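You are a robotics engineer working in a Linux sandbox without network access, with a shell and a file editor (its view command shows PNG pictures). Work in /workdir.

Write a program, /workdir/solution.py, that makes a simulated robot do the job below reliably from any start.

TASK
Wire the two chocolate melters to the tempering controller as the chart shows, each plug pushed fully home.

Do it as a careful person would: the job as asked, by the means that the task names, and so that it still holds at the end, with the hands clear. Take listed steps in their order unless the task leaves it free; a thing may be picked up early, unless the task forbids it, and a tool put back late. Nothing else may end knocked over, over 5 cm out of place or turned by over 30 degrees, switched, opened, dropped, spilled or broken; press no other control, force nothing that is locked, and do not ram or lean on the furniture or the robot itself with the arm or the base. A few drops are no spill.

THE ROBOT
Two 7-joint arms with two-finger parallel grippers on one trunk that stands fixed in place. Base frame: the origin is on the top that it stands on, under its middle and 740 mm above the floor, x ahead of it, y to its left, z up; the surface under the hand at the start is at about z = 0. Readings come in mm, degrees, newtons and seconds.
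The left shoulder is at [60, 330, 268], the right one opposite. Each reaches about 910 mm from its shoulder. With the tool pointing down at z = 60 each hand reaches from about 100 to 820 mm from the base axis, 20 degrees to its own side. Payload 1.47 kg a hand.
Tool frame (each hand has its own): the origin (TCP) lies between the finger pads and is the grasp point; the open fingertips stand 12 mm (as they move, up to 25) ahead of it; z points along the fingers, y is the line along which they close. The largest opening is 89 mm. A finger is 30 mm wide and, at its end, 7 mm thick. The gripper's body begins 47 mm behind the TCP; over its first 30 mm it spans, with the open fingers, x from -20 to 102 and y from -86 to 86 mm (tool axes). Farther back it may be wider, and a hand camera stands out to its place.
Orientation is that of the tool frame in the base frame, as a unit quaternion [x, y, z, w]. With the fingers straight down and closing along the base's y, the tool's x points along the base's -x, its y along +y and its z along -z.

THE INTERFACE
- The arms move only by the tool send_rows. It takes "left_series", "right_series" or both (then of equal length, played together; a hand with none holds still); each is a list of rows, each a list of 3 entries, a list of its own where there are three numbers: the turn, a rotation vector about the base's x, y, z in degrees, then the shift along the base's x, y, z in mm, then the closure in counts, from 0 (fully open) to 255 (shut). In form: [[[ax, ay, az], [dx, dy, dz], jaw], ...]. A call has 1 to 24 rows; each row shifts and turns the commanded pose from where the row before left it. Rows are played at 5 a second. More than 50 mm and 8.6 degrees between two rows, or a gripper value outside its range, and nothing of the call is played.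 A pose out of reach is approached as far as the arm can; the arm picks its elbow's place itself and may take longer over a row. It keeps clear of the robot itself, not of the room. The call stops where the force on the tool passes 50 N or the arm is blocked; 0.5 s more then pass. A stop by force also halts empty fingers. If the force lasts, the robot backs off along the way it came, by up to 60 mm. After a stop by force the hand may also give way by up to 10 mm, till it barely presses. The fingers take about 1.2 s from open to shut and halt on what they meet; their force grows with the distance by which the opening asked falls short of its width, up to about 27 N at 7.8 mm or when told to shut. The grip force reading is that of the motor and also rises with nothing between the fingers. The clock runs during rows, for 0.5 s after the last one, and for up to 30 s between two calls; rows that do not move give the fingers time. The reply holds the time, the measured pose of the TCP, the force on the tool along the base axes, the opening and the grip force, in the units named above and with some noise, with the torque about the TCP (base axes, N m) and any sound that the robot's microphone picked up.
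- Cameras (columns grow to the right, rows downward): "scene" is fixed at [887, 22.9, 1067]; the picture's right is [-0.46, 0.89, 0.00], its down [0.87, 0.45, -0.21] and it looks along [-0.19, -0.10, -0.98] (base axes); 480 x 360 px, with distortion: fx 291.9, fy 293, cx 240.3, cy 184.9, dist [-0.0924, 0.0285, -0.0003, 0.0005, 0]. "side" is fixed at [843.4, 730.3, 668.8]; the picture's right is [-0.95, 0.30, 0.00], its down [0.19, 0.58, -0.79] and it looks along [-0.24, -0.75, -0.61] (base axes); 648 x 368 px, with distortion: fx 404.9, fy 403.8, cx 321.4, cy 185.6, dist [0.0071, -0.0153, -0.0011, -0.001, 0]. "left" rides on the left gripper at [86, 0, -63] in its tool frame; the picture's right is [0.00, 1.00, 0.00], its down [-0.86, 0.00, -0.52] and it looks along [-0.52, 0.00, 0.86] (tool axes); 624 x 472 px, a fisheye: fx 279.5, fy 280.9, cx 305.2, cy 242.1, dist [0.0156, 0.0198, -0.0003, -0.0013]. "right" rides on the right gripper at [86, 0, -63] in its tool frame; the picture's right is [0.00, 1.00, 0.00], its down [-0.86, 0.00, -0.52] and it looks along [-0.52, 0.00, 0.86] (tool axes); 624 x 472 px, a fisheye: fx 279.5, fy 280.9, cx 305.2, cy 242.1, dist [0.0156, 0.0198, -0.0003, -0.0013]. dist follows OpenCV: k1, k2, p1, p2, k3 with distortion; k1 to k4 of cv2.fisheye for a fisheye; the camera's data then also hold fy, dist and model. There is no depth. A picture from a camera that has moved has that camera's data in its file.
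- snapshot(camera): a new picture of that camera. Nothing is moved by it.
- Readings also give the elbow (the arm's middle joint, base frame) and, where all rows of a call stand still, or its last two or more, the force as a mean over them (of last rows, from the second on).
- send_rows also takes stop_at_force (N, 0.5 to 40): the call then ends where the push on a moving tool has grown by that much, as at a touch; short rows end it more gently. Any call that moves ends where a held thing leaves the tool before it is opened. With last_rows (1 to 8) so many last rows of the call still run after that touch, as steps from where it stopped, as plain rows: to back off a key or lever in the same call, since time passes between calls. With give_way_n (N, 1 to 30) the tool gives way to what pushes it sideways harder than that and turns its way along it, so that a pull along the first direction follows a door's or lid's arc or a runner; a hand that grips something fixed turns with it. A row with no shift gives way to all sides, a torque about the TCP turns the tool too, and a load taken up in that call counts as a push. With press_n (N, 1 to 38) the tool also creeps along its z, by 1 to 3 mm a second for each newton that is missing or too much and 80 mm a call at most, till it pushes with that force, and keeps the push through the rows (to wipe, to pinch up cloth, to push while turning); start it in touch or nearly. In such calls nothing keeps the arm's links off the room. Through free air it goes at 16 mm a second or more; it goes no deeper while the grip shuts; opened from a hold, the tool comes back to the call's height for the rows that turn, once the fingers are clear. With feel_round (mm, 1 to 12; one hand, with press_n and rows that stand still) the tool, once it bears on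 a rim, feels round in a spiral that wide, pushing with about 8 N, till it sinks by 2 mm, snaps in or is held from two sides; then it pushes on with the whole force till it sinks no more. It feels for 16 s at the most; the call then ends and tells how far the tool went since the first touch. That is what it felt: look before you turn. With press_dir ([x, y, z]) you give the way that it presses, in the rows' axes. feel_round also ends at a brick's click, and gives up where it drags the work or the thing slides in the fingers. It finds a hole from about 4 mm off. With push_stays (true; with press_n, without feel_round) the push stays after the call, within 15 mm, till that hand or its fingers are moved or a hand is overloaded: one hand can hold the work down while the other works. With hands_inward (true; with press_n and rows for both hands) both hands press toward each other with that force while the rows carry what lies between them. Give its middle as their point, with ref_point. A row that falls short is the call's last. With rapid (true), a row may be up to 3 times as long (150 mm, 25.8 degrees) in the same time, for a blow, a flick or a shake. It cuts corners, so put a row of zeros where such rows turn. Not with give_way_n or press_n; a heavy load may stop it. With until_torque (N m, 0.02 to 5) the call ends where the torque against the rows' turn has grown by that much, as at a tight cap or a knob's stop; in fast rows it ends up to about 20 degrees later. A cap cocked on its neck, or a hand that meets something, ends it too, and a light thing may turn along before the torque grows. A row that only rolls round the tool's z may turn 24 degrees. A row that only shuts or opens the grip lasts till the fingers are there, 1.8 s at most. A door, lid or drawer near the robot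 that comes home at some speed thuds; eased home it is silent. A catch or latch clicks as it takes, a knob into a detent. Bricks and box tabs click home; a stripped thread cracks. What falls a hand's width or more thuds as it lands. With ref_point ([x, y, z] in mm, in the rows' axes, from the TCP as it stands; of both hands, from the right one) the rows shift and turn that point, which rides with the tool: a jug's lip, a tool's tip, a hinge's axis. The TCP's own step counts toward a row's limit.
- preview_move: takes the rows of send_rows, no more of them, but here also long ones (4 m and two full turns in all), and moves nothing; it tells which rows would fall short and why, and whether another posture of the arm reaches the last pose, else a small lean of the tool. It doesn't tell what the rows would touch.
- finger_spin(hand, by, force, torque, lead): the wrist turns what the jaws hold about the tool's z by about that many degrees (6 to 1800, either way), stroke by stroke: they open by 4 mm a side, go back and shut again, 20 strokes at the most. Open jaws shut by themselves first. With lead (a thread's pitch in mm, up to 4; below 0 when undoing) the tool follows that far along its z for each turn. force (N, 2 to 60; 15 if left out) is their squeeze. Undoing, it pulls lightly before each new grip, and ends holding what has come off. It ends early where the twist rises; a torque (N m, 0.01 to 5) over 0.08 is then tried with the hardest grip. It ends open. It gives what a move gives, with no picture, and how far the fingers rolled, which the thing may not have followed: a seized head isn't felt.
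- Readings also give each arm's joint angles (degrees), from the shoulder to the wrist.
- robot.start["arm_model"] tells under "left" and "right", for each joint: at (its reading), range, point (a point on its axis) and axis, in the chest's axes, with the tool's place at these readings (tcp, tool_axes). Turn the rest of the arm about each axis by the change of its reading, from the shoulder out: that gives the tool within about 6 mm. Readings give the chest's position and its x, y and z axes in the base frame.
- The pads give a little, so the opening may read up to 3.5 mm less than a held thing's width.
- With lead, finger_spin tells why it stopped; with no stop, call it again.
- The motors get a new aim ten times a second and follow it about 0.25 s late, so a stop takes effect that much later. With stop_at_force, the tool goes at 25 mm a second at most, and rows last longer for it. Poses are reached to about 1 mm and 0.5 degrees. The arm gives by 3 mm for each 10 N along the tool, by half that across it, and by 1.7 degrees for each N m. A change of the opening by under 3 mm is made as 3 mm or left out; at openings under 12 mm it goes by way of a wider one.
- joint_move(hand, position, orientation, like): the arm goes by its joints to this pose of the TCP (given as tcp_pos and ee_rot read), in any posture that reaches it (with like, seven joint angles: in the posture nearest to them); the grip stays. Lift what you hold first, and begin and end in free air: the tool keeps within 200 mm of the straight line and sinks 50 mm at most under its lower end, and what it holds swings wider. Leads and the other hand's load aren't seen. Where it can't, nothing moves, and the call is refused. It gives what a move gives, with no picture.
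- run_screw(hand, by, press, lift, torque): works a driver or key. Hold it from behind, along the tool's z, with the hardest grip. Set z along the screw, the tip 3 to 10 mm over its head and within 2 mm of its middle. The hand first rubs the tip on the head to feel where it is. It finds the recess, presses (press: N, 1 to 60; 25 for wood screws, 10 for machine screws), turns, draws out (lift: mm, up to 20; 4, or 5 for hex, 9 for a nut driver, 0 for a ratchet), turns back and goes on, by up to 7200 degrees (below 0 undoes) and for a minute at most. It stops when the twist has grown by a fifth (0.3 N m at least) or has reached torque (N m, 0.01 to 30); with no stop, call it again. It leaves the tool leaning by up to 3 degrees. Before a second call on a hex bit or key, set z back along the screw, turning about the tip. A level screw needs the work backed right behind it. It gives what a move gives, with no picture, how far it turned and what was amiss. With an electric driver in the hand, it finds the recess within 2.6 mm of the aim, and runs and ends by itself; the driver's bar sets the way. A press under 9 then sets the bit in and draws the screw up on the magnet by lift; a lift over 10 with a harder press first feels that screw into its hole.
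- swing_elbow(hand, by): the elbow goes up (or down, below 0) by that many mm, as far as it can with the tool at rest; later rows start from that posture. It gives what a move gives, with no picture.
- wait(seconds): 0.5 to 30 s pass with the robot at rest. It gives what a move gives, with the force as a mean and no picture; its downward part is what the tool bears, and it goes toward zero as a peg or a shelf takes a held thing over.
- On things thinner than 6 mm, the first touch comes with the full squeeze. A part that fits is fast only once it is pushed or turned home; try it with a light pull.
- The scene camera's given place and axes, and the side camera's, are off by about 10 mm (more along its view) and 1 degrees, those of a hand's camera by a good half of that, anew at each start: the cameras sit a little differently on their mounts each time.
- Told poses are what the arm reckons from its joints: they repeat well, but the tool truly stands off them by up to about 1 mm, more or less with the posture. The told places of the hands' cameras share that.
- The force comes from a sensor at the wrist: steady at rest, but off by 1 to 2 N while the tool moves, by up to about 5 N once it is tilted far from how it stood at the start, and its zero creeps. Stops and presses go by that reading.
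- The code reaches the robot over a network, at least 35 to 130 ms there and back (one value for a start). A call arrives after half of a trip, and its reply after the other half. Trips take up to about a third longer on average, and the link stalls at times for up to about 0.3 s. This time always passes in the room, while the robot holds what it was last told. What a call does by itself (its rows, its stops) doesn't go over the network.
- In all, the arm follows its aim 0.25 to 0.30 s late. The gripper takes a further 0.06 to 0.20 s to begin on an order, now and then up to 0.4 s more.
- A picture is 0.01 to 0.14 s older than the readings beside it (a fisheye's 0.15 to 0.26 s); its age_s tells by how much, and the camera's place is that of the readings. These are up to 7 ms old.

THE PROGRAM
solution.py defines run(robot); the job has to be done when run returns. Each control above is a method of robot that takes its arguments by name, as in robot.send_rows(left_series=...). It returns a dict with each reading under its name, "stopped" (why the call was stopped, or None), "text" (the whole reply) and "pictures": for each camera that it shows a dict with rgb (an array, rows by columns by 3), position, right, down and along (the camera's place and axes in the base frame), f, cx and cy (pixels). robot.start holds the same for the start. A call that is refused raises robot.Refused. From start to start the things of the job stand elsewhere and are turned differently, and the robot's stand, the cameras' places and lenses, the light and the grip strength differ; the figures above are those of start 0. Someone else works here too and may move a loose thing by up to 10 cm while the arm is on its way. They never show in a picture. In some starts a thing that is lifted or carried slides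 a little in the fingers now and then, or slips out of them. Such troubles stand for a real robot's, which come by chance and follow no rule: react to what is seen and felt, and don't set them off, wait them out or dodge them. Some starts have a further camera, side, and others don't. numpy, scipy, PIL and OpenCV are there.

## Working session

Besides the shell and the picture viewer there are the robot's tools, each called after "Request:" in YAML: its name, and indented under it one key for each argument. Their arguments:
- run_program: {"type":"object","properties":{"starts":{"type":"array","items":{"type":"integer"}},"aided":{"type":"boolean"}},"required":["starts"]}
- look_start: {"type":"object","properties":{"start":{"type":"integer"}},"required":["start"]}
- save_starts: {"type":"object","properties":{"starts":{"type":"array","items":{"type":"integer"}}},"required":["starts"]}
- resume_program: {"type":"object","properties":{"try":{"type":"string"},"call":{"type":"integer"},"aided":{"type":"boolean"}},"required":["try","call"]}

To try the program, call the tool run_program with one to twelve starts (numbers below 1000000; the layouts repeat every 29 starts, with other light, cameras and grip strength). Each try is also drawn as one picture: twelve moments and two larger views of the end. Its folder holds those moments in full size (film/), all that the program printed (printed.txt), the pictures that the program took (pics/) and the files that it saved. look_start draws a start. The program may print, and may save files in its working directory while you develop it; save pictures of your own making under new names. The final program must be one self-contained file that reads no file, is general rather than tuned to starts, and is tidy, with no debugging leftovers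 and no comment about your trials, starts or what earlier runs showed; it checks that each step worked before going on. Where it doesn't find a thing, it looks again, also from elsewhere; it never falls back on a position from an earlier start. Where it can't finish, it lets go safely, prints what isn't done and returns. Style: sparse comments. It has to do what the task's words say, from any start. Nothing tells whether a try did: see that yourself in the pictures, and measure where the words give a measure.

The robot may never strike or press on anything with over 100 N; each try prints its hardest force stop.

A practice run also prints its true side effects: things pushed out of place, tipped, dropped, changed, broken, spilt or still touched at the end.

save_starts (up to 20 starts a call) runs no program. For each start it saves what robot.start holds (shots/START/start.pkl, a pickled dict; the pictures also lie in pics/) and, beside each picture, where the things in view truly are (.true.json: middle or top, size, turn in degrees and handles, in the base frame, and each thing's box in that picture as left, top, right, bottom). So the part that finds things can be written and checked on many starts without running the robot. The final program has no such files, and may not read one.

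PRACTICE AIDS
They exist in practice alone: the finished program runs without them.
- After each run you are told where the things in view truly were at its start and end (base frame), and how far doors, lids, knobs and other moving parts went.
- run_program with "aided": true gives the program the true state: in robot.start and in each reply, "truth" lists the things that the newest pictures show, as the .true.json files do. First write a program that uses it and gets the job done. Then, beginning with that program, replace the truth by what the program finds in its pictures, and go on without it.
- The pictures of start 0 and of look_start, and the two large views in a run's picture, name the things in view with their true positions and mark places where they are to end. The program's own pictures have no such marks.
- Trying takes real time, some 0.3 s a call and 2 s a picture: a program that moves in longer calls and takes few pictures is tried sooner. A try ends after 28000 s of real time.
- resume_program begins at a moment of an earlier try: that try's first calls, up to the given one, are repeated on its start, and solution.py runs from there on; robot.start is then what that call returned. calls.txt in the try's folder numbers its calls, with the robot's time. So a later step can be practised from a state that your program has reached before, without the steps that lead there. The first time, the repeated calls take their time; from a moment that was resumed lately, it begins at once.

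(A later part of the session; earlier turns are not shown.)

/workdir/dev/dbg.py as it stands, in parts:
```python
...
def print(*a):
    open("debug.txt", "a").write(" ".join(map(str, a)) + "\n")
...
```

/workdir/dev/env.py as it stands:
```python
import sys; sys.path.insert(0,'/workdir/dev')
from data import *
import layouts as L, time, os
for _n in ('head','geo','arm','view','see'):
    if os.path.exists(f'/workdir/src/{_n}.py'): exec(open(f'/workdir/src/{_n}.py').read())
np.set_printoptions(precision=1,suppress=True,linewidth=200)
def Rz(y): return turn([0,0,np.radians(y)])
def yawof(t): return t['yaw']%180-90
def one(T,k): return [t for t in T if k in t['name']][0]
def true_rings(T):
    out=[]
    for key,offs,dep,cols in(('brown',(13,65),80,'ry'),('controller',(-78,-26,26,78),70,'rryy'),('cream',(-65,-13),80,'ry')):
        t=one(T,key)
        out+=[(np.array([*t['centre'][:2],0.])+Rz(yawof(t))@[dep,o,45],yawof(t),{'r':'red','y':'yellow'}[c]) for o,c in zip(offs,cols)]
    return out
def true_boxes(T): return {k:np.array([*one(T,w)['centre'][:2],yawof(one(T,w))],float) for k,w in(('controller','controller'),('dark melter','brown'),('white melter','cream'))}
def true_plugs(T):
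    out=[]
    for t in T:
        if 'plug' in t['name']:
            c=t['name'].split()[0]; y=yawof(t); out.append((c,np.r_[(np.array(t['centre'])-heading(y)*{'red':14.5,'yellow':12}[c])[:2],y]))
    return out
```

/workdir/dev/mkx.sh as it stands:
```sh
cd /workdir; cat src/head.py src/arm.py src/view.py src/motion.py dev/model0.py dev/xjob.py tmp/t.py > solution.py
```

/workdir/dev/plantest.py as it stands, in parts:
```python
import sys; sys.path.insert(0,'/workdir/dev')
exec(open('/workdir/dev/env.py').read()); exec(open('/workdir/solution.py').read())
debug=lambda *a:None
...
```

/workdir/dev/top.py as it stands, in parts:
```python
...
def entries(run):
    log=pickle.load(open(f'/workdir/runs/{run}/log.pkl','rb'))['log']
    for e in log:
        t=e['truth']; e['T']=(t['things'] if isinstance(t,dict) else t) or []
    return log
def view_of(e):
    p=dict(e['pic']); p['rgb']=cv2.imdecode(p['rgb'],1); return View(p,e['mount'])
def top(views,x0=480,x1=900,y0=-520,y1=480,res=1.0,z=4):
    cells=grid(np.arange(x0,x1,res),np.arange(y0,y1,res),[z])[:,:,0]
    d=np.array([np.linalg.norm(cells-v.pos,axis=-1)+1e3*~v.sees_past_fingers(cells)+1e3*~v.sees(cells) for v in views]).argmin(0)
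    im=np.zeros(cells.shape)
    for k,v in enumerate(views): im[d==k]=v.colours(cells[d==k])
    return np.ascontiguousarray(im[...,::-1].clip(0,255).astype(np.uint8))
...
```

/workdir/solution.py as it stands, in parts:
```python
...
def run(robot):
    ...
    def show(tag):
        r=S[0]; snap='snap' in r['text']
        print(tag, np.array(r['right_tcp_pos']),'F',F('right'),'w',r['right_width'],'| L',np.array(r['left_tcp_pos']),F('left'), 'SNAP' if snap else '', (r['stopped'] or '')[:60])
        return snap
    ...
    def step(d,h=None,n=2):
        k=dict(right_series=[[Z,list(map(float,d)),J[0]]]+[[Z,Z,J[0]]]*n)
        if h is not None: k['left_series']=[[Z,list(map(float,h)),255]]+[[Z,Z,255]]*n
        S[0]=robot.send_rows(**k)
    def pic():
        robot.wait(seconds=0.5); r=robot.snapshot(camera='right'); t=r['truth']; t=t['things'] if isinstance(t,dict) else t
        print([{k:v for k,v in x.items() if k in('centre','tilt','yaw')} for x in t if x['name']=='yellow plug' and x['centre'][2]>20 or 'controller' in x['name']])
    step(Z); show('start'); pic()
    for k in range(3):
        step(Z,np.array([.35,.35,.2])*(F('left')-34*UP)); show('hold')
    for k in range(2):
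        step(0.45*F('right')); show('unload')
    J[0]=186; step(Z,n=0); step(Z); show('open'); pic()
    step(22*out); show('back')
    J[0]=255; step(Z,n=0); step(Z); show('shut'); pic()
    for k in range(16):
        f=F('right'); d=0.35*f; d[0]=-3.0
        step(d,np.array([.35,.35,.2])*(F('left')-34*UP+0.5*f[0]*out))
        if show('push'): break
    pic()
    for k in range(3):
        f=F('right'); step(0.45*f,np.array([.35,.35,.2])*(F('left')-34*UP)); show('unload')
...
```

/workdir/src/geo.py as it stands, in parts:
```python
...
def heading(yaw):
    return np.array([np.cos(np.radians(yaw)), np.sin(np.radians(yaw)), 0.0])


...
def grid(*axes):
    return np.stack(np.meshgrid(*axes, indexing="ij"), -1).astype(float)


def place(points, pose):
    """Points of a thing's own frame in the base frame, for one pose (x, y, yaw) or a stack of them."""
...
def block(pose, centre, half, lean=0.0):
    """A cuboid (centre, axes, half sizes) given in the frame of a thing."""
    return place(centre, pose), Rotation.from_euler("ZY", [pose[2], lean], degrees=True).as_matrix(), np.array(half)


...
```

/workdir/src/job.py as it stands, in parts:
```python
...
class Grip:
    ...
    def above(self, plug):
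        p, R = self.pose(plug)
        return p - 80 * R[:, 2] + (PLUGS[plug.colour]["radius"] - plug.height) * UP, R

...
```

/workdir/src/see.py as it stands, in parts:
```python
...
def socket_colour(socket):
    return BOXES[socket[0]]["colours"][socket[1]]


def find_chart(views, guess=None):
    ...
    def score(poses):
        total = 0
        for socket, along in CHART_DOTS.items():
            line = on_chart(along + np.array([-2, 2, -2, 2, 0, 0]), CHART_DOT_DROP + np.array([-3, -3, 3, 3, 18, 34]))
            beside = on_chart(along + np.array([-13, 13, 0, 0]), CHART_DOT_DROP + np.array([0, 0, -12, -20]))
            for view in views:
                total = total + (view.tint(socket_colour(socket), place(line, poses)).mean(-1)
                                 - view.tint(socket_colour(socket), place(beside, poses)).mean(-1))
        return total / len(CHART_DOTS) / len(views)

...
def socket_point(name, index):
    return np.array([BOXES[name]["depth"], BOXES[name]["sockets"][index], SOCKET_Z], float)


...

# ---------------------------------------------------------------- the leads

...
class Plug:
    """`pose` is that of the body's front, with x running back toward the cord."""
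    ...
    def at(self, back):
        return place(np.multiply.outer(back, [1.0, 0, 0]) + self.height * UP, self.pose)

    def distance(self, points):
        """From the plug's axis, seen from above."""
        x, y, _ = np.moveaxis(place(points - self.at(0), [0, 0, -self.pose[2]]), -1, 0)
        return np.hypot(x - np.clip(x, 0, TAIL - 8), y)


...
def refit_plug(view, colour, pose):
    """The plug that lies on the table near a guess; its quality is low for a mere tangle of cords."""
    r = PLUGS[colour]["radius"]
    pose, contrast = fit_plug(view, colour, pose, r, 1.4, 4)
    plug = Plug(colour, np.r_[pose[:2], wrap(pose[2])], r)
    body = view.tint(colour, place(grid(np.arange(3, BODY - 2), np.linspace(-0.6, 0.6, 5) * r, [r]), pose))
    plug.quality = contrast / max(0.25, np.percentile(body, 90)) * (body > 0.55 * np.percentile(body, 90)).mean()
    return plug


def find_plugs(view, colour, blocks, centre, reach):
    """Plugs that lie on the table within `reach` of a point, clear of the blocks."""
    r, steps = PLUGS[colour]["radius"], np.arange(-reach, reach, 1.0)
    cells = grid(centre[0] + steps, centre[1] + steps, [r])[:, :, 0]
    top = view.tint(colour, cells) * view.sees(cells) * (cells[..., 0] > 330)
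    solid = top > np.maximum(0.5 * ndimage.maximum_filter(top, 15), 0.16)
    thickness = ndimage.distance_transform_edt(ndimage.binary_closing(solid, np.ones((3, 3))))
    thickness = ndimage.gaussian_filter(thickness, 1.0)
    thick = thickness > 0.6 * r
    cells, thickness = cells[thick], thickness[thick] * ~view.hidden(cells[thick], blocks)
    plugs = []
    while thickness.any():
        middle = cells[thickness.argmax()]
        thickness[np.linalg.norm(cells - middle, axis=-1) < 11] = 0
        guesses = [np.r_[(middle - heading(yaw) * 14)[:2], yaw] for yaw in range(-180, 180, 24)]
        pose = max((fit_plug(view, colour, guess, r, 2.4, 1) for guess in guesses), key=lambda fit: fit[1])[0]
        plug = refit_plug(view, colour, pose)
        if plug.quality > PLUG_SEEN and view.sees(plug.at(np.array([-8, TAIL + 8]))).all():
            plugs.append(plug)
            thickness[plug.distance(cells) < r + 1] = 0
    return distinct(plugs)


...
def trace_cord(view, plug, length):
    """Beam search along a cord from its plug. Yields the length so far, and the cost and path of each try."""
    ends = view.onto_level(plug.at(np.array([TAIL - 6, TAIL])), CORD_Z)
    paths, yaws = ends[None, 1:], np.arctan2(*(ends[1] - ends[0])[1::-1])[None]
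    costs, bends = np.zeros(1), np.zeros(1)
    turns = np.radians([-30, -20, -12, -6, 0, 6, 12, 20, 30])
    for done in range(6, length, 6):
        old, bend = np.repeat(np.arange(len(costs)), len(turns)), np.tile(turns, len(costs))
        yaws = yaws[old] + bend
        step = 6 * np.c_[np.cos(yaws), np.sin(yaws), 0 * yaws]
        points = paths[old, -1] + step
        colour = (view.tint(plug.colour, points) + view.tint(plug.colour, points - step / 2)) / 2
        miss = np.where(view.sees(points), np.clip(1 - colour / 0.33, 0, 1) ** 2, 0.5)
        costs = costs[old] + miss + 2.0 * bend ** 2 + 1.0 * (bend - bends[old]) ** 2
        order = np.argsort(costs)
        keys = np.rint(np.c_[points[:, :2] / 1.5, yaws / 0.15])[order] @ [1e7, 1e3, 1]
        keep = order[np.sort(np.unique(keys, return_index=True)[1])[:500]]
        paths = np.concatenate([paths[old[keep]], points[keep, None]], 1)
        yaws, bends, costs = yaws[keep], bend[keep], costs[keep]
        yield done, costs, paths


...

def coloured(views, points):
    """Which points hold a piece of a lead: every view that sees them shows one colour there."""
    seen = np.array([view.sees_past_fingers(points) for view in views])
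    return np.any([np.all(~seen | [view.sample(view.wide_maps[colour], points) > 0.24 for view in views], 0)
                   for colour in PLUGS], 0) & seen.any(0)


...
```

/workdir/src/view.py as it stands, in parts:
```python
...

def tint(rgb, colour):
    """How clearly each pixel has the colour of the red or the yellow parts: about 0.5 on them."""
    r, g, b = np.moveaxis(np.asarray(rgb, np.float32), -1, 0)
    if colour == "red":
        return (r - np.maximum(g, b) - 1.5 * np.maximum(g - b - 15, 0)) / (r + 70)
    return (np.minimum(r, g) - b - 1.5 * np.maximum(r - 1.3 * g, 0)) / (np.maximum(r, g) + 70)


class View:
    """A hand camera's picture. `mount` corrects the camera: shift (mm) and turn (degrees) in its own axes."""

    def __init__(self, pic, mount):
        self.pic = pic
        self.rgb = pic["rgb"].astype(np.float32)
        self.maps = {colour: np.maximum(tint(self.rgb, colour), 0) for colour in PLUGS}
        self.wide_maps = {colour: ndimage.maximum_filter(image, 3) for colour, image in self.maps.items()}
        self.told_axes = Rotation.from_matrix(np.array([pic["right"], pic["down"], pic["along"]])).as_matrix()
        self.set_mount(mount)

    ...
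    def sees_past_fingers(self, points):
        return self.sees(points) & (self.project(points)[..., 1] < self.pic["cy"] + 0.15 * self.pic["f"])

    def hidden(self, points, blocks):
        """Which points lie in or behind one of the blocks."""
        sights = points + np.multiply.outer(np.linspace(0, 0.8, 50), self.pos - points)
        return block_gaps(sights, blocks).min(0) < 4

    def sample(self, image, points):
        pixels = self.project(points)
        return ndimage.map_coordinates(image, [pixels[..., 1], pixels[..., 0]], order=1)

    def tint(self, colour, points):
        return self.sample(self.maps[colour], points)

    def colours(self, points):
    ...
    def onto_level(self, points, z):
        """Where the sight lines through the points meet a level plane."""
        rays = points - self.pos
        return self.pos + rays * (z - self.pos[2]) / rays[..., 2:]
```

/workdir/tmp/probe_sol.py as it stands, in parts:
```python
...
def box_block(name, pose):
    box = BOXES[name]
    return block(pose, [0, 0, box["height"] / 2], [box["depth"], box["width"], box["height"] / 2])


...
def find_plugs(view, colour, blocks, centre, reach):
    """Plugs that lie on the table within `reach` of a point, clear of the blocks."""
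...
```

Request:
resume_program:
  try: "015_start37"
  call: 105
  aided: true

```text
start 37: the program ran to its end; ended at 225 s after 42 calls; force stops 0; side effects: melt controller is still touched; picture: runs/018_start37/film.png
truly, at the start (base frame, mm): red heater lead middle [804.0, -103.0, 3.0]; red plug middle [679.0, -158.0, 8.0], turned 81.0 degrees; red plug middle [702.0, -10.0, 8.0], turned 80.0 degrees; yellow probe lead middle [761.0, 286.0, 2.0]; yellow plug middle [651.0, 200.0, 6.0], turned 96.0 degrees; yellow plug middle [636.0, 349.0, 6.0], turned 96.0 degrees; red heater lead middle [763.0, -307.0, 3.0]; red plug middle [647.0, -380.0, 8.0], turned 89.0 degrees; red plug middle [649.0, -230.0, 8.0], turned 89.0 degrees; yellow probe lead middle [795.0, 42.0, 3.0]; yellow plug middle [723.0, -96.0, 6.0], turned 124.0 degrees; yellow plug middle [666.0, 64.0, 6.0], turned 122.0 degrees; wiring chart middle [291.0, -15.0, 190.0], turned 94.0 degrees; brown melter middle [484.0, -303.0, 65.0], turned 95.0 degrees; tempering controller middle [480.0, -75.0, 52.0], turned 90.0 degrees; cream melter middle [493.0, 156.0, 65.0], turned 87.0 degrees
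truly, at the end (base frame, mm): red heater lead middle [804.0, -103.0, 3.0]; red plug middle [679.0, -158.0, 8.0], turned 81.0 degrees; red plug middle [702.0, -8.0, 8.0], turned 79.0 degrees; yellow probe lead middle [690.0, 145.0, 3.0]; yellow plug middle [576.0, 4.0, 6.0], turned 105.0 degrees; yellow plug middle [637.0, 337.0, 6.0], turned 27.0 degrees; red heater lead middle [763.0, -307.0, 3.0]; red plug middle [647.0, -380.0, 8.0], turned 89.0 degrees; red plug middle [649.0, -230.0, 8.0], turned 89.0 degrees; yellow probe lead middle [795.0, 42.0, 3.0]; yellow plug middle [723.0, -96.0, 6.0], turned 124.0 degrees; yellow plug middle [666.0, 64.0, 6.0], turned 122.0 degrees; tempering controller middle [480.0, -75.0, 52.0], turned 90.0 degrees; wiring chart middle [291.0, -15.0, 190.0], turned 94.0 degrees; cream melter middle [493.0, 156.0, 65.0], turned 87.0 degrees; brown melter middle [484.0, -303.0, 65.0], turned 95.0 degrees
29.1]  
open [581.6  -3.9  68.7] F [-0.1 -0.2 -0.2] w 24.1 | L [436.4  16.7 126.4] [-1.5 -0.4 28.9]  
[{'centre': [573.0, 4.0, 42.0], 'yaw': 90.0, 'tilt': 96}, {'centre': [480.0, -75.0, 52.0], 'yaw': 90.0, 'tilt': 0}]
back [603.1  -4.3  68. ] F [-0.3  0.  -0.3] w 24.1 | L [436.4  16.7 126.4] [-1.5 -0.2 29.1]  
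shut [603.1  -4.4  68.3] F [-0.2 -0.1 -0.1] w 0.0 | L [436.4  16.7 126.4] [-1.5 -0.3 29.1]  
[{'centre': [573.0, 4.0, 42.0], 'yaw': 90.0, 'tilt': 97}, {'centre': [480.0, -75.0, 52.0], 'yaw': 90.0, 'tilt': 0}]
push [600.4  -4.5  68.6] F [-0.3  0.  -0.2] w 0.0 | L [436.4  16.8 126.4] [-0.5 -0.3 30.1]  
push [597.5  -4.8  68.8] F [-0.2 -0.1 -0.2] w 0.0 | L [436.4  16.8 126.4] [-1.3  0.3 32.4]  
push [593.8  -4.4  68.4] F [ 0.  -0.1 -0.2] w 0.0 | L [436.4  16.8 126.4] [-1.2  0.3 32.4]  
push [591.6  -4.6  68.7] F [ 0.  -0.2  0. ] w 0.0 | L [436.3  16.8 126.4] [-0.4  0.2 33.7]  
push [588.7  -5.   68. ] F [ 0.  -0.2 -0.1] w 0.0 | L [436.3  16.8 126.4] [-0.4  0.4 33.7]  
push [585.8  -5.1  68.4] F [ 0.3 -0.2  0.2] w 0.0 | L [436.3  16.8 126.4] [-0.4  0.5 33.8]  
push [582.5  -4.3  68.5] F [0.3 0.1 0. ] w 0.0 | L [436.3  16.8 126.4] [-0.4  0.4 33.7]  
push [579.7  -4.4  69. ] F [ 0.7 -0.1  0.7] w 0.0 | L [436.3  16.8 126.4] [-0.4  0.4 33.8]  
push [576.2  -4.8  68.5] F [-0.1  0.1 -0.1] w 0.0 | L [436.3  16.8 126.4] [-0.5  0.4 33.8]  
push [573.   -5.3  68.7] F [ 0.2  0.  -0.1] w 0.0 | L [436.3  16.8 126.4] [-0.5  0.4 33.7]  
push [570.7  -4.4  68.1] F [ 0.1 -0.2 -0.2] w 0.0 | L [436.3  16.9 126.4] [ 0.2 -1.6 33. ]  
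push [567.2  -4.7  68.7] F [0.  0.2 0. ] w 0.0 | L [436.3  16.8 126.4] [-0.3  0.2 33.6]  
push [565.9  -5.1  68.9] F [ 3.6  1.4 -1.5] w 0.0 | L [436.3  16.9 126.4] [-0.4  0.3 33.7]  
push [565.9  -5.1  69. ] F [ 7.6  1.8 -2. ] w 0.0 | L [436.3  16.9 126.4] [-0.5  0.3 33.7]  
push [565.9  -5.1  69. ] F [12.7  2.4 -2.3] w 0.0 | L [436.4  16.8 126.4] [-2.3  0.7 34.6]  
push [565.8  -5.1  69. ] F [17.5  2.8 -2. ] w 0.0 | L [436.5  16.8 126.4] [-5.8  1.5 36.8]  
[{'centre': [480.0, -75.0, 52.0], 'yaw': 90.0, 'tilt': 0}]
unload [565.8  -2.8  66.7] F [ 2.6 -1.2  0.8] w 0.0 | L [436.4  16.9 126.4] [-1.8 -1.1 34.2]  
unload [565.8  -2.5  66.4] F [ 2.4 -0.9  0.6] w 0.0 | L [436.3  16.9 126.4] [ 0.2 -1.6 33.3]  
unload [565.7  -2.4  65.8] F [ 1.   0.1 -0.6] w 0.0 | L [436.3  16.9 126.4] [-0.4  0.3 33.6]  
open [565.9  -2.5  66. ] F [ 0.8 -0.2 -0.3] w 29.9 | L [436.3  16.9 126.4] [-0.3  0.3 33.7]  
[{'centre': [480.0, -75.0, 52.0], 'yaw': 90.0, 'tilt': 0}]
```

```bash
cd /workdir; python3 - <<'EOF'
s=open('solution.py').read()
s=s.replace("""    for k in range(2):
        step(0.45*F('right')); show('unload')
""","""    for k in range(3):
        f=F('right'); d=0.35*f; d[0]=-3.0
        step(d); show('push1')
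    for k in range(2):
        step(0.45*F('right')); show('unload')
""").replace("step(22*out)","step(23*out+(57-S[0]['right_tcp_pos'][2])*UP)")
s=s.replace("print(tag, np.array(r['right_tcp_pos']),'F',F('right'),'w',r['right_width'],'| L',np.array(r['left_tcp_pos']),F('left')","print(tag, np.array(r['right_tcp_pos']),'F',F('right'),'w',r['right_width'],'| L',F('left')")
open('solution.py','w').write(s)
EOF
```

```text
(no output)
```

Request:
resume_program:
  try: "015_start37"
  call: 105
  aided: true

```text
start 37: the program ran to its end; ended at 217 s after 35 calls; force stops 0; side effects: melt controller is still touched; picture: runs/019_start37/film.png
truly, at the start (base frame, mm): red heater lead middle [804.0, -103.0, 3.0]; red plug middle [679.0, -158.0, 8.0], turned 81.0 degrees; red plug middle [702.0, -10.0, 8.0], turned 80.0 degrees; yellow probe lead middle [761.0, 286.0, 2.0]; yellow plug middle [651.0, 200.0, 6.0], turned 96.0 degrees; yellow plug middle [636.0, 349.0, 6.0], turned 96.0 degrees; red heater lead middle [763.0, -307.0, 3.0]; red plug middle [647.0, -380.0, 8.0], turned 89.0 degrees; red plug middle [649.0, -230.0, 8.0], turned 89.0 degrees; yellow probe lead middle [795.0, 42.0, 3.0]; yellow plug middle [723.0, -96.0, 6.0], turned 124.0 degrees; yellow plug middle [666.0, 64.0, 6.0], turned 122.0 degrees; wiring chart middle [291.0, -15.0, 190.0], turned 94.0 degrees; brown melter middle [484.0, -303.0, 65.0], turned 95.0 degrees; tempering controller middle [480.0, -75.0, 52.0], turned 90.0 degrees; cream melter middle [493.0, 156.0, 65.0], turned 87.0 degrees
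truly, at the end (base frame, mm): red heater lead middle [804.0, -103.0, 3.0]; red plug middle [679.0, -158.0, 8.0], turned 81.0 degrees; red plug middle [702.0, -8.0, 8.0], turned 79.0 degrees; yellow probe lead middle [679.0, 139.0, 12.0]; yellow plug middle [562.0, 3.0, 45.0], turned 90.0 degrees; yellow plug middle [638.0, 338.0, 6.0], turned 27.0 degrees; red heater lead middle [763.0, -307.0, 3.0]; red plug middle [647.0, -380.0, 8.0], turned 89.0 degrees; red plug middle [649.0, -230.0, 8.0], turned 89.0 degrees; yellow probe lead middle [795.0, 42.0, 3.0]; yellow plug middle [723.0, -96.0, 6.0], turned 124.0 degrees; yellow plug middle [666.0, 64.0, 6.0], turned 122.0 degrees; tempering controller middle [480.0, -75.0, 52.0], turned 90.0 degrees; wiring chart middle [291.0, -15.0, 190.0], turned 94.0 degrees; cream melter middle [493.0, 156.0, 65.0], turned 87.0 degrees; brown melter middle [484.0, -303.0, 65.0], turned 95.0 degrees
start [581.6  -3.9  68.6] F [ 0.4  0.2 -0.7] w 12.2 | L [-11.3   5.8  24.7]  
[{'centre': [572.0, 2.0, 50.0], 'yaw': 91.0, 'tilt': 79}, {'centre': [480.0, -75.0, 52.0], 'yaw': 90.0, 'tilt': 0}]
hold [581.6  -3.9  68.6] F [ 0.  -0.1 -0.6] w 12.2 | L [-3.   1.1 24.8]  
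hold [581.6  -3.9  68.6] F [ 0.  -0.1 -0.8] w 12.2 | L [-2.1  1.  26. ]  
hold [581.6  -3.9  68.6] F [ 0.  -0.2 -1. ] w 12.2 | L [-1.6 -0.2 28.9]  
push1 [581.3  -4.3  68.7] F [ 4.6  1.7 -1.6] w 12.2 | L [-1.4 -0.3 28.9]  
push1 [581.2  -4.6  68.7] F [ 9.4  2.8 -3.6] w 12.2 | L [-1.5 -0.4 29.2]  
push1 [581.1  -4.7  68.8] F [11.5  2.2 -1.6] w 12.2 | L [-1.6 -0.3 29.1]  
unload [581.5  -4.2  68.3] F [ 3.9 -3.6  3. ] w 12.2 | L [-1.5 -0.4 28.9]  
unload [581.5  -4.2  68.3] F [ 2.2 -1.1  1.5] w 12.2 | L [-1.4 -0.4 29. ]  
open [579.4  -3.3  66.5] F [ 0.1 -0.3 -0.2] w 24.1 | L [-1.4 -0.4 28.9]  
[{'centre': [573.0, 4.0, 42.0], 'yaw': 90.0, 'tilt': 96}, {'centre': [480.0, -75.0, 52.0], 'yaw': 90.0, 'tilt': 0}]
back [602.8  -3.   57.4] F [-0.1  0.  -0.1] w 24.1 | L [-1.6 -0.3 29.1]  
shut [604.2  -3.5  58.1] F [ 2.4 -0.5 -0.2] w 8.6 | L [-1.5 -0.3 29. ]  
[{'centre': [572.0, 2.0, 43.0], 'yaw': 86.0, 'tilt': 95}, {'centre': [480.0, -75.0, 52.0], 'yaw': 90.0, 'tilt': 0}]
push [603.5  -4.   58.3] F [ 6.9  1.7 -0.2] w 8.3 | L [-2.3  0.2 31.2]  
push [601.6  -3.8  59.3] F [8.7 1.6 0. ] w 8.3 | L [-3.3  0.7 33.5]  
push [601.5  -4.   59.7] F [12.8  1.6 -0.9] w 8.3 | L [-3.2  0.7 33.5]  
push [600.6  -4.3  61. ] F [16.4  2.   0. ] w 8.3 | L [-8.   2.6 36.2]  
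push [597.1  -3.6  61.6] F [15.3  2.  -0.5] w 7.9 | L [-7.3  0.8 35.7]  
push [595.6  -3.4  61.7] F [16.4  0.9  0.9] w 7.9 | L [-5.5 -0.8 32.5] SNAP 
[{'centre': [562.0, 3.0, 45.0], 'yaw': 88.0, 'tilt': 91}, {'centre': [480.0, -75.0, 52.0], 'yaw': 90.0, 'tilt': 0}]
unload [595.8  -2.   60.6] F [ 5.1 -2.7  3.8] w 7.9 | L [-1.7 -1.7 30.6]  
unload [595.9  -1.8  60.5] F [ 1.6 -1.9  2.4] w 7.9 | L [-1.6  0.3 32.7]  
unload [595.9  -1.9  60.6] F [ 3.  -0.1  0.6] w 7.9 | L [-1.6 -1.  34.2]  
open [595.4  -2.1  60.2] F [-0.1 -0.1 -0.2] w 29.5 | L [-1.7 -1.  34.2]  
[{'centre': [562.0, 3.0, 45.0], 'yaw': 90.0, 'tilt': 91}, {'centre': [480.0, -75.0, 52.0], 'yaw': 90.0, 'tilt': 0}]
```

```bash
cd /workdir; cat > tmp/tilts.py <<'EOF'
__name__='x'; exec(open('/workdir/dev/top.py').read())
for run in ['015_start%d'%k for k in (30,34,35,36,37,38,39,40)]:
    out=[]
    for e in entries(run):
        if e['call']<55 or e['call']>(600 if run[-2:] in('36','37','39','35') else 410) or e['pic']['position'][2]>215: continue
        v=view_of(e); aim=v.pos+v.axes[2]*150
        P=[t for t in e['T'] if 'plug' in t['name']]
        if not P: continue
        t=min(P,key=lambda t:np.linalg.norm(aim-t['centre']))
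        out.append('%d%s:z%d/%d'%(e['call'],t['name'][0],t['centre'][2],t.get('tilt',0)-90))
    print(run,' '.join(out))
EOF
python3 tmp/tilts.py
```

```text
015_start30 74r:z7/0 130r:z8/-1 189y:z6/0 248y:z6/0 332y:z6/0 346y:z6/0 361y:z6/0 376y:z6/0 390y:z6/0 404y:z6/0
015_start34 69y:z6/0 93y:z6/0 148y:z6/0 154y:z6/0 179y:z6/0 204y:z6/0 264y:z6/0 318y:z6/0 340y:z7/-4 401r:z8/0
015_start35 63y:z6/0 113y:z6/0 167r:z8/0 213r:z9/-5 219r:z9/-5 241r:z8/0 286r:z8/-4 324r:z9/-5 346r:z8/0 368y:z6/0 422y:z6/0 442y:z6/0 469y:z6/0 490y:z6/0 496r:z9/-8 518r:z8/-3 524r:z8/-3 555r:z8/0
015_start36 70y:z6/0 129y:z6/0 182r:z8/0 239r:z8/0 294r:z8/0 316y:z6/0 338y:z6/0 393y:z6/-1 457r:z8/-1 477r:z8/-2 541r:z8/0
015_start37 66y:z6/0 88y:z8/-11 161y:z6/0 211r:z8/0 258r:z8/0 307y:z6/0 329y:z6/0 382y:z6/0 435r:z8/0 441r:z8/0 463r:z8/0 509r:z8/0
015_start38 65r:z8/0 108r:z8/0 153y:z6/0 204y:z6/0 251y:z6/0 274r:z8/0 345r:z8/0 407y:z6/0
015_start39 66y:z6/0 91y:z6/0 147y:z6/0 205r:z8/0 227r:z8/0 233r:z8/0 287r:z8/0 332r:z8/0 392r:z8/0 443y:z6/0 466y:z6/0 487y:z6/0 496y:z6/0 524y:z6/0 574y:z6/0 591y:z6/0
015_start40 74r:z8/0 122r:z8/0 175y:z6/0 198y:z6/0 250y:z6/0 310r:z8/0 349r:z8/0 405y:z8/-7
```

```bash
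cd /workdir; cat tmp/h1.txt tmp/h2.txt | sort -n | cut -c1-200; grep -h "  hold" runs/015_start*/debug.txt | awk '{print $2"/"$3"/"$4}' | tr '\n' ' '
```

```text
0 c0:r75/43(10,_0)[163__0__0__0] c3:l64/54(3,_0)[-163__0__0__0],r57/51(10,_30)[_7_20_90_0]
1 c0:l18/18(3,_18)[-7_20_0_0],r49/20(3,_-15)[163__0__0__0] c3:l20/8(3,_-15)[-163__0__0__0],r35/35(10,_30)[_7_20_0_0]
2 c0:l55/51(10,_30)[-7_20_90_0],r22/22(3,_0)[35_40_0_0] c3:l70/53(3,_0)[-163__0__0__0],r8/8(-8,_0)[-35_40_180__0]
3 c0:l65/51(10,_30)[-7_40_90_0],r45/30(-8,_0)[120_20__0__0] c3:l75/20(3,_-15)[-163__40__0__0],r21/21(3,_18)[-35_40_90__0]
4 c0:l16/11(-8,_0)[-7_40_90_0],r67/43(3,_0)[163__0__0__0] c3:l28/28(10,_30)[-163__0__0__0],r51/51(10,_30)[_7_40_0_0]
5 c0:r90/65(3,_0)[163__0__0__0] c3:l72/43(10,_0)[-163__0__0__0],r61/51(10,_30)[_7_20_90_0]
6 c0:l37/36(3,_18)[-7_20_90_0],r59/19(3,_-15)[120_40__0__0] c3:l63/52(3,_0)[-163__0__0__0],r51/51(10,_30)[_7_40_0_0]
7 c0:l31/31(-8,_0)[_-7_40_180__0],r66/58(3,_0)[120__0_90__0] c3:l88/43(10,_0)[-163__0__0__0],r61/51(10,_30)[_7_20_90_0]
8 c0:l27/27(10,_30)[-7_0_0_0],r74/43(10,_0)[163__0__0__0] c3:l26/18(3,_-15)[-163__0__0__0],r52/51(10,_30)[_7_20_90_0]
9 c0:l23/23(10,_30)[-7_0_0_0],r68/38(3,_0)[163__0__0__0] c3:l29/29(3,_0)[-163__0__0__0],r48/44(10,_30)[_7_0_90_0]
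10 c0:l58/51(10,_30)[-7_20_90_0],r72/64(3,_0)[163__0__0__0] c3:l74/37(3,_0)[-163__40__0__0],r32/32(3,_18)[_7_20_90_0]
11 c0:r70/57(3,_0)[163__0__0__0] c3:r61/49(10,_30)[_7_20_90_0]
12 c0:l46/46(10,_30)[-7_40_0_0],r26/20(3,_-15)[78_20_90_0] c3:l55/20(3,_-15)[-163__0__0__0],r31/31(10,_30)[_7_20_0_0]
13 c0:l29/29(3,_18)[_-7__0_180__0],r67/64(3,_0)[120__0_90__0] c3:l79/39(3,_0)[-163__40__0__0],r61/51(10,_30)[_7_20_90_0]
14 c0:l42/42(10,_30)[-7_20_0_0],r21/12(3,_-15)[78_40_0_0] c3:l55/20(3,_-15)[-163__0__0__0],r13/13(3,_18)[-35_40_90__0]
15 c0:l52/51(10,_30)[-7_20_90_0],r63/58(3,_18)[78_0_90_0] c3:l56/54(3,_0)[-163__0__0__0],r30/30(3,_18)[-35_20_180__0]
16 c0:l49/47(10,_30)[-7_20_90_0],r12/12(3,_-15)[35_40_90_0] c3:l68/43(3,_0)[-163__0__0__0],r15/15(-8,_0)[_7_40_90_0]
17 c0:l51/51(10,_30)[-7_40_0_0],r61/57(3,_18)[120__0__0__0] c3:l19/19(10,_-15)[-163__0__0__0],r45/45(10,_30)[_7_0_90_0]
18 c0:r69/52(3,_0)[163_40__0__0] c3:l22/22(10,_30)[-163__0__0__0],r61/58(10,_30)[_7_20_90_0]
19 c0:l44/44(10,_30)[-7_0_90_0],r45/43(10,_0)[35_40_90_0] c3:l53/37(10,_0)[-163__0__0__0],r41/41(10,_30)[-35_40_90__0]
20 c0:l39/39(3,_18)[-7_20_90_0],r87/75(3,_0)[120_20__0__0] c3:l39/39(3,_-15)[-163__0__0__0],r44/44(10,_30)[-78_20_180__0]
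21 c0:l18/18(10,_30)[-7_0_0_0],r80/27(3,_-15)[163_40__0__0] c3:l65/57(3,_18)[-163__0__0__0],r67/51(10,_30)[_7_40_90_0]
22 c0:l52/43(10,_30)[-7_20_90_0],r52/52(10,_30)[-7_20_90_0] c3:l84/58(3,_0)[-163__0__0__0],r14/14(10,_30)[-163__20__90__0]
23 c0:r67/25(3,_-15)[163_40__0__0] c3:r61/51(10,_30)[_7_20_90_0]
24 c0:l56/48(10,_30)[-7_20_90_0] c3:l58/52(3,_0)[-163__0__0__0]
25 c0:l48/43(10,_30)[-7_0_90_0],r49/39(3,_0)[78_20_0_0] c3:l70/41(3,_0)[-163__0__0__0],r28/28(3,_18)[_7_20_90_0]
26 c0:l67/51(10,_30)[-7_40_90_0],r42/42(10,_30)[_-7__0_180__0] c3:l80/57(-8,_0)[-163__40__0__0],r9/9(10,_30)[-163__0__90__0]
27 c0:l17/17(3,_18)[-7_0_90_0],r83/55(3,_0)[163__0__0__0] c3:l20/20(3,_-15)[-163__0__0__0],r63/51(10,_30)[_7_40_90_0]
28 c0:l40/40(10,_30)[-7_20_0_0],r49/20(3,_-15)[163__0__0__0] c3:l49/20(3,_-15)[-163__0__0__0],r41/41(10,_30)[_7_20_0_0]
45.00/55.00/0.75 49.00/51.00/7.00 46.00/51.00/0.75 31.00/31.00/5.00 50.00/50.00/4.25 36.00/36.00/0.75 47.00/63.00/2.25 56.00/62.00/5.75 47.00/47.00/2.25 24.00/25.00/1.50 24.00/25.00/1.50 44.00/44.00/8.50 42.00/44.00/3.50 48.00/48.00/5.00 44.00/44.00/2.25 20.00/20.00/2.25 48.00/57.00/4.25 43.00/43.00/2.25 44.00/44.00/2.25 47.00/59.00/4.25 40.00/40.00/0.75 55.00/70.00/5.75 42.00/42.00/4.25 45.00/58.00/5.00 41.00/41.00/5.00 17.00/17.00/1.50 50.00/50.00/9.25 45.00/47.00/0.75 45.00/57.00/4.25 43.00/48.00/1.50 45.00/45.00/5.00 46.00/57.00/5.00 34.00/34.00/5.00 41.00/41.00/0.75 53.00/54.00/4.25 25.00/25.00/2.25 46.00/60.00/7.75 46.00/46.00/7.75 35.00/37.00/5.00 47.00/64.00/5.75 36.00/36.00/5.00 45.00/58.00/0.00 45.00/45.00/7.75 46.00/86.00/0.00 43.00/43.00/0.75 47.00/74.00/2.25 63.00/114.00/0.75 49.00/59.00/4.25 51.00/57.00/4.25 41.00/44.00/3.50 47.00/55.00/1.50 47.00/47.00/2.25 55.00/86.00/0.00 46.00/58.00/5.00 39.00/39.00/0.75 48.00/87.00/2.25 47.00/65.00/5.75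 35.00/35.00/5.00 46.00/58.00/5.00 
```

```bash
cd /workdir; cp -r src src_v1; python3 - <<'EOF'
s=open('src/view.py').read()
old=s[s.index('def tint(rgb'):s.index('class View')]
new='''def chroma(rgb, colour):
    """How much each pixel has of the colour of the red or the yellow parts, and its highest and lowest channel."""
    r, g, b = np.moveaxis(rgb, -1, 0)
    if colour == "red":
        return np.maximum(r - np.maximum(g, b) - 1.5 * np.maximum(g - b - 15, 0), 0), r, np.minimum(g, b)
    return np.maximum(np.minimum(r, g) - b - 1.5 * np.maximum(r - 1.3 * g, 0), 0), np.maximum(r, g), b


def tint_map(rgb, colour):
    """About 0.5 on things of the colour."""
    amount, high, _ = chroma(rgb, colour)
    return amount / (high + 70)


def lead_map(rgb, colour):
    """1 on slim things of the colour, also where glare washes them out, and 0 on wide surfaces."""
    amount, high, low = chroma(rgb, colour)
    share = amount / np.minimum(high + 70, 1.2 * (255 - low) + 40)
    ground = cv2.blur(cv2.morphologyEx(cv2.blur(share, (3, 3)), cv2.MORPH_OPEN, np.ones((41, 41))), (9, 9))
    return np.clip((share - ground) / 0.36, 0, 1)


'''
s=s.replace(old,new)
s=s.replace('''        self.maps = {colour: np.maximum(tint(self.rgb, colour), 0) for colour in PLUGS}
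        self.wide_maps = {colour: ndimage.maximum_filter(image, 3) for colour, image in self.maps.items()}
''','''        self.tints = {colour: tint_map(self.rgb, colour) for colour in PLUGS}
        self.leads = {colour: lead_map(self.rgb, colour) for colour in PLUGS}
''')
s=s.replace('''        return self.sample(self.maps[colour], points)
''','''        return self.sample(self.tints[colour], points)

    def lead(self, colour, points):
        return self.sample(self.leads[colour], points)
''')
open('src/view.py','w').write(s)

s=open('src/see.py').read()
head,tail=s[:s.index('# ---------------------------------------------------------------- the leads')],s[s.index('# ---------------------------------------------------------------- the leads'):]
tail=tail.replace('view.tint(','view.lead(')
tail=tail.replace('''    def distance(self, points):
        """From the plug's axis, seen from above."""
        x, y, _ = np.moveaxis(place(points - self.at(0), [0, 0, -self.pose[2]]), -1, 0)
        return np.hypot(x - np.clip(x, 0, TAIL - 8), y)
''','''    def distance(self, points, front=0.0, rear=TAIL - 8):
        """From a stretch of the plug's axis, seen from above."""
        x, y, _ = np.moveaxis(place(points - self.at(0), [0, 0, -self.pose[2]]), -1, 0)
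        return np.hypot(x - np.clip(x, front, rear), y)

    def moved(self, vec):
        return Plug(self.colour, self.pose + [*vec[:2], 0], self.height)
''')
tail=tail.replace('contrast / max(0.25, np.percentile(body, 90))','contrast / max(0.6, np.percentile(body, 90))')
tail=tail.replace('np.maximum(0.5 * ndimage.maximum_filter(top, 15), 0.16)','np.maximum(0.6 * ndimage.maximum_filter(top, 15), 0.4)')
tail=tail.replace('np.clip(1 - colour / 0.33, 0, 1)','np.clip(1 - colour / 0.8, 0, 1)')
tail=tail[:tail.index('def coloured(')]+'''def lead_points(views, colour, blocks):
    """Points on the leads of a colour: each from the view most nearly above it, at the height that the others bear out."""
    steps, heights, found = np.arange(-330, 331, 2.0), np.arange(CORD_Z, 64, 1.5), []
    cameras = np.array([view.pos for view in views])
    for k, view in enumerate(views):
        spots = grid(view.pos[0] + steps, view.pos[1] + steps, [CORD_Z]).reshape(-1, 3)
        spots = spots[view.sees_past_fingers(spots) & (view.lead(colour, spots) > 0.45) & (spots[:, 0] > 400)]
        columns = view.onto_level(spots[~view.hidden(spots, blocks)], heights[:, None, None])
        support = sum(other.lead(colour, columns) * other.sees_past_fingers(columns) for other in views)
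        points = columns[(support - heights[:, None] / 300).argmax(0), np.arange(columns.shape[1])]
        found.append(points[cdist(points[:, :2], cameras[:, :2]).argmin(1) == k])
    return np.vstack(found)


def other_cords(views, plug, blocks):
    """Points on the leads, without a plug and the beginning of its own cord."""
    view = min(views, key=lambda view: np.linalg.norm((view.pos - plug.at(TAIL))[:2]))
    *_, (_, costs, paths) = trace_cord(view, plug, 130)
    cord = np.linspace(paths[costs.argmin(), :-1], paths[costs.argmin(), 1:], 4).reshape(-1, 3)
    clouds = {colour: lead_points(views, colour, blocks) for colour in PLUGS}
    points = clouds.pop(plug.colour)
    own = plug.distance(view.onto_level(points, plug.height), 2, TAIL - 4) < PLUGS[plug.colour]["radius"] + 3.5
    own |= cdist(view.onto_level(points, CORD_Z), cord).min(1) < 6
    return np.vstack([points[~own], *clouds.values()])


def standing_out(view, seat):
    """How far a plug stands out of its socket, by the step at the rear of its body; None if none is seen there."""
    r = PLUGS[seat.colour]["radius"]
    sight = place(view.pos - seat.at(BODY), [0, 0, -seat.pose[2]]) * [0, 1, 1]
    toward = sight / np.linalg.norm(sight)
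    across = np.cross([1, 0, 0], toward)
    backs, sides = np.arange(BODY - 12, BODY + 24, 0.5), np.arange(-r - 3, r + 3.1, 0.5)
    points = np.multiply.outer(backs, [1, 0, 0])[:, None] + np.outer(sides, across) - 0.5 * r * toward
    widths = 0.5 * view.lead(seat.colour, place(points + seat.height * UP, seat.pose)).sum(1)
    body = np.median(widths[:14])
    if not 1.4 * r < body < 2.7 * r or widths[14:].min() > 0.82 * body:
        return None
    return backs[14 + np.argmax(widths[14:] < 0.82 * body)] - BODY
'''
open('src/see.py','w').write(head+tail)
EOF
cat > tmp/gap.py <<'EOF'
__name__='x'; exec(open('/workdir/dev/top.py').read())
def seat(boxes,socket):
    pose=boxes[socket[0]]; front=place(socket_point(*socket),pose); return Plug(socket_colour(socket),np.r_[front[:2],pose[2]],SOCKET_Z)
res=[]
for run in ['015_start%d'%k for k in (30,34,35,36,37,38,39,40)]:
    log=entries(run)
    for i,e in enumerate(log[:-3]):
        if e['call']<55 or e['call']>(600 if run[-2:] in('36','37','39','35') else 410) or e['pic']['position'][2]<215: continue
        v=view_of(e); boxes=log[i+2]['boxes']
        for s in e['entered']:
            p=seat(boxes,s); d=np.linalg.norm((p.at(28)-v.pos)[:2])
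            if d>330 or not v.sees_past_fingers(p.at(np.array([10,50.]))).all(): continue
            P=[t for t in e['T'] if 'plug' in t['name']]; t=min(P,key=lambda t:np.linalg.norm(p.at(13)-t['centre']))
            tb=true_boxes(e['T']) if all(any(w in x['name'] for x in e['T']) for w in('controller','brown','cream')) else boxes
            true=(np.array(t['centre'])-seat(tb,s).at(0))@heading(p.pose[2])-{'red':14.5,'yellow':12.3}[p.colour]
            g=standing_out(v,p); res.append((int(run[9:]),e['call'],d,p.colour=='red',true,np.nan if g is None else g))
a=np.array(res); print(len(a),'none',np.isnan(a[:,5]).mean())
for red in (0,1):
    for lo,hi in((0,220),(220,270),(270,330)):
        b=a[(a[:,3]==red)&(a[:,2]>lo)&(a[:,2]<hi)&(abs(a[:,4])<2.5)]; print(red,lo,len(b),np.isnan(b[:,5]).sum(),np.nanpercentile(b[:,5],[0,5,25,50,75,95,100]))
print(a[abs(a[:,4])>2.5])
EOF
python3 tmp/gap.py
```

```text
328 none 0.0
0 0 80 0 [-2.  -1.  -0.1  0.5  1.5  2.5  3. ]
0 220 42 0 [-2.  -1.  -0.4  0.5  0.5  1.   1. ]
0 270 50 0 [-1.  -0.5  0.   0.5  0.5  2.   2.5]
1 0 67 0 [-2.5 -1.5  0.   0.5  1.   2.   2.5]
1 220 33 0 [0.  0.  0.5 1.5 1.5 2.  2.5]
1 270 54 0 [-1.5  0.   0.5  0.5  1.5  2.5  3. ]
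[[ 38.  336.  199.4   1.    3.6   2.5]
 [ 38.  389.  199.6   1.    3.6   3.5]]
```

```bash
cd /workdir; cat > tmp/finds.py <<'EOF'
__name__='x'; exec(open('/workdir/dev/top.py').read())
def seat(boxes,socket):
    pose=boxes[socket[0]]; front=place(socket_point(*socket),pose); return Plug(socket_colour(socket),np.r_[front[:2],pose[2]],SOCKET_Z)
PLUG_SEEN=0.25
good=[];bad=[];miss=[]
for run in ['015_start%d'%k for k in map(int,sys.argv[1:])]:
    log=entries(run)
    for i,e in enumerate(log[:-3]):
        if e['call']<55 or e['call']>(600 if run[-2:] in('36','37','39','35') else 410) or e['pic']['position'][2]<215: continue
        v=view_of(e); boxes=log[i+2]['boxes']
        blocks=[box_block(n,p) for n,p in boxes.items()]+[block(seat(boxes,s).pose,[22,0,SOCKET_Z],[24,7,7]) for s in e['entered']]
        for c in PLUGS:
            P=[t for t in e['T'] if t['name']==c+' plug' and t['centre'][2]<20]; hit=set()
            for p in find_plugs(v,c,blocks,v.pos,380):
                d=[np.linalg.norm(p.at(13)-t['centre']) for t in P]
                if d and min(d)<7: good.append(p.quality); hit.add(int(np.argmin(d)))
                else: bad.append((run[9:],e['call'],c[0],round(p.quality,2),int(min(d+[999])),int(np.linalg.norm((p.at(0)-v.pos)[:2]))))
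            miss+=[(run[9:],e['call'],c[0]) for k,t in enumerate(P) if k not in hit and np.linalg.norm((t['centre']-v.pos)[:2])<250]
np.set_printoptions(precision=2)
print(len(good),np.percentile(good,[0,2,5,10,25,50])); print('bad',sorted(bad,key=lambda b:-b[3])[:40],len(bad)); print('miss',miss)
EOF
(python3 tmp/finds.py 30 34 35 36 > tmp/f1.txt &  python3 tmp/finds.py 37 38 39 40 > tmp/f2.txt; wait); cat tmp/f1.txt tmp/f2.txt | sed -e 's/np.float[36][24]//g' -e "s/'//g"
```

```text
417 [0.25 0.61 0.72 0.8  0.84 0.87]
bad [(30, 179, y, (0.85), 7, 367), (35, 362, r, (0.73), 8, 371), (36, 332, y, (0.73), 92, 362), (34, 394, y, (0.69), 999, 401), (34, 394, y, (0.68), 999, 390), (36, 176, y, (0.66), 63, 349), (36, 310, y, (0.66), 96, 370), (36, 232, y, (0.65), 63, 349), (36, 283, y, (0.65), 64, 349), (36, 445, y, (0.65), 999, 283), (36, 310, y, (0.64), 65, 349), (36, 332, y, (0.63), 61, 349), (36, 176, y, (0.62), 98, 356), (36, 232, y, (0.62), 99, 356), (34, 391, y, (0.61), 999, 220), (36, 283, y, (0.61), 19, 370), (36, 332, y, (0.61), 17, 373), (36, 471, y, (0.61), 999, 361), (36, 529, y, (0.61), 999, 283), (35, 594, y, (0.6), 12, 382), (36, 310, y, (0.6), 20, 371), (35, 540, y, (0.59), 12, 382), (36, 283, y, (0.59), 98, 355), (36, 468, y, (0.57), 999, 282), (36, 533, y, (0.57), 999, 359), (36, 122, r, (0.56), 126, 22), (36, 176, r, (0.56), 128, 24), (36, 176, y, (0.56), 20, 388), (36, 232, y, (0.56), 21, 388), (30, 173, y, (0.55), 13, 337), (36, 122, y, (0.55), 69, 363), (36, 471, y, (0.55), 999, 301), (34, 394, y, (0.54), 999, 359), (36, 449, y, (0.54), 999, 363), (36, 533, y, (0.54), 999, 300), (34, 310, y, (0.53), 59, 363), (35, 280, y, (0.53), 11, 386), (36, 60, r, (0.53), 129, 24), (36, 60, r, (0.53), 90, 42), (36, 118, y, (0.53), 98, 103)] 202
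miss [(35, 512, r), (36, 445, r)]
290 [0.32 0.54 0.71 0.81 0.85 0.87]
bad [(37, 323, y, (0.62), 11, 376), (37, 375, y, (0.61), 11, 375), (39, 79, y, (0.6), 13, 386), (39, 459, y, (0.48), 45, 302), (37, 457, r, (0.47), 30, 171), (39, 456, y, (0.45), 33, 202), (37, 249, r, (0.44), 30, 335), (37, 429, y, (0.42), 999, 319), (39, 481, y, (0.42), 44, 309), (37, 426, y, (0.41), 999, 218), (37, 454, r, (0.41), 32, 309), (37, 457, y, (0.41), 999, 328), (38, 392, r, (0.41), 999, 259), (39, 513, y, (0.4), 73, 229), (37, 252, r, (0.39), 57, 138), (37, 375, r, (0.39), 57, 157), (37, 503, y, (0.39), 999, 326), (38, 268, y, (0.38), 69, 336), (38, 392, r, (0.38), 999, 251), (38, 399, r, (0.38), 999, 102), (37, 457, y, (0.37), 999, 304), (37, 499, y, (0.37), 999, 213), (38, 389, r, (0.37), 999, 330), (37, 375, y, (0.36), 82, 328), (37, 426, y, (0.36), 999, 234), (38, 336, r, (0.36), 63, 343), (37, 323, y, (0.35), 85, 334), (37, 429, y, (0.33), 999, 292), (37, 320, r, (0.31), 57, 339), (37, 503, y, (0.31), 999, 302), (38, 99, r, (0.31), 69, 368), (38, 389, r, (0.31), 999, 274), (37, 426, r, (0.3), 33, 320), (40, 65, y, (0.3), 58, 185), (37, 298, r, (0.28), 59, 342), (38, 265, r, (0.28), 84, 375), (37, 372, r, (0.27), 60, 342), (37, 426, r, (0.27), 59, 343), (39, 517, y, (0.26), 88, 281), (38, 392, y, (0.25), 55, 347)] 40
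miss []
```

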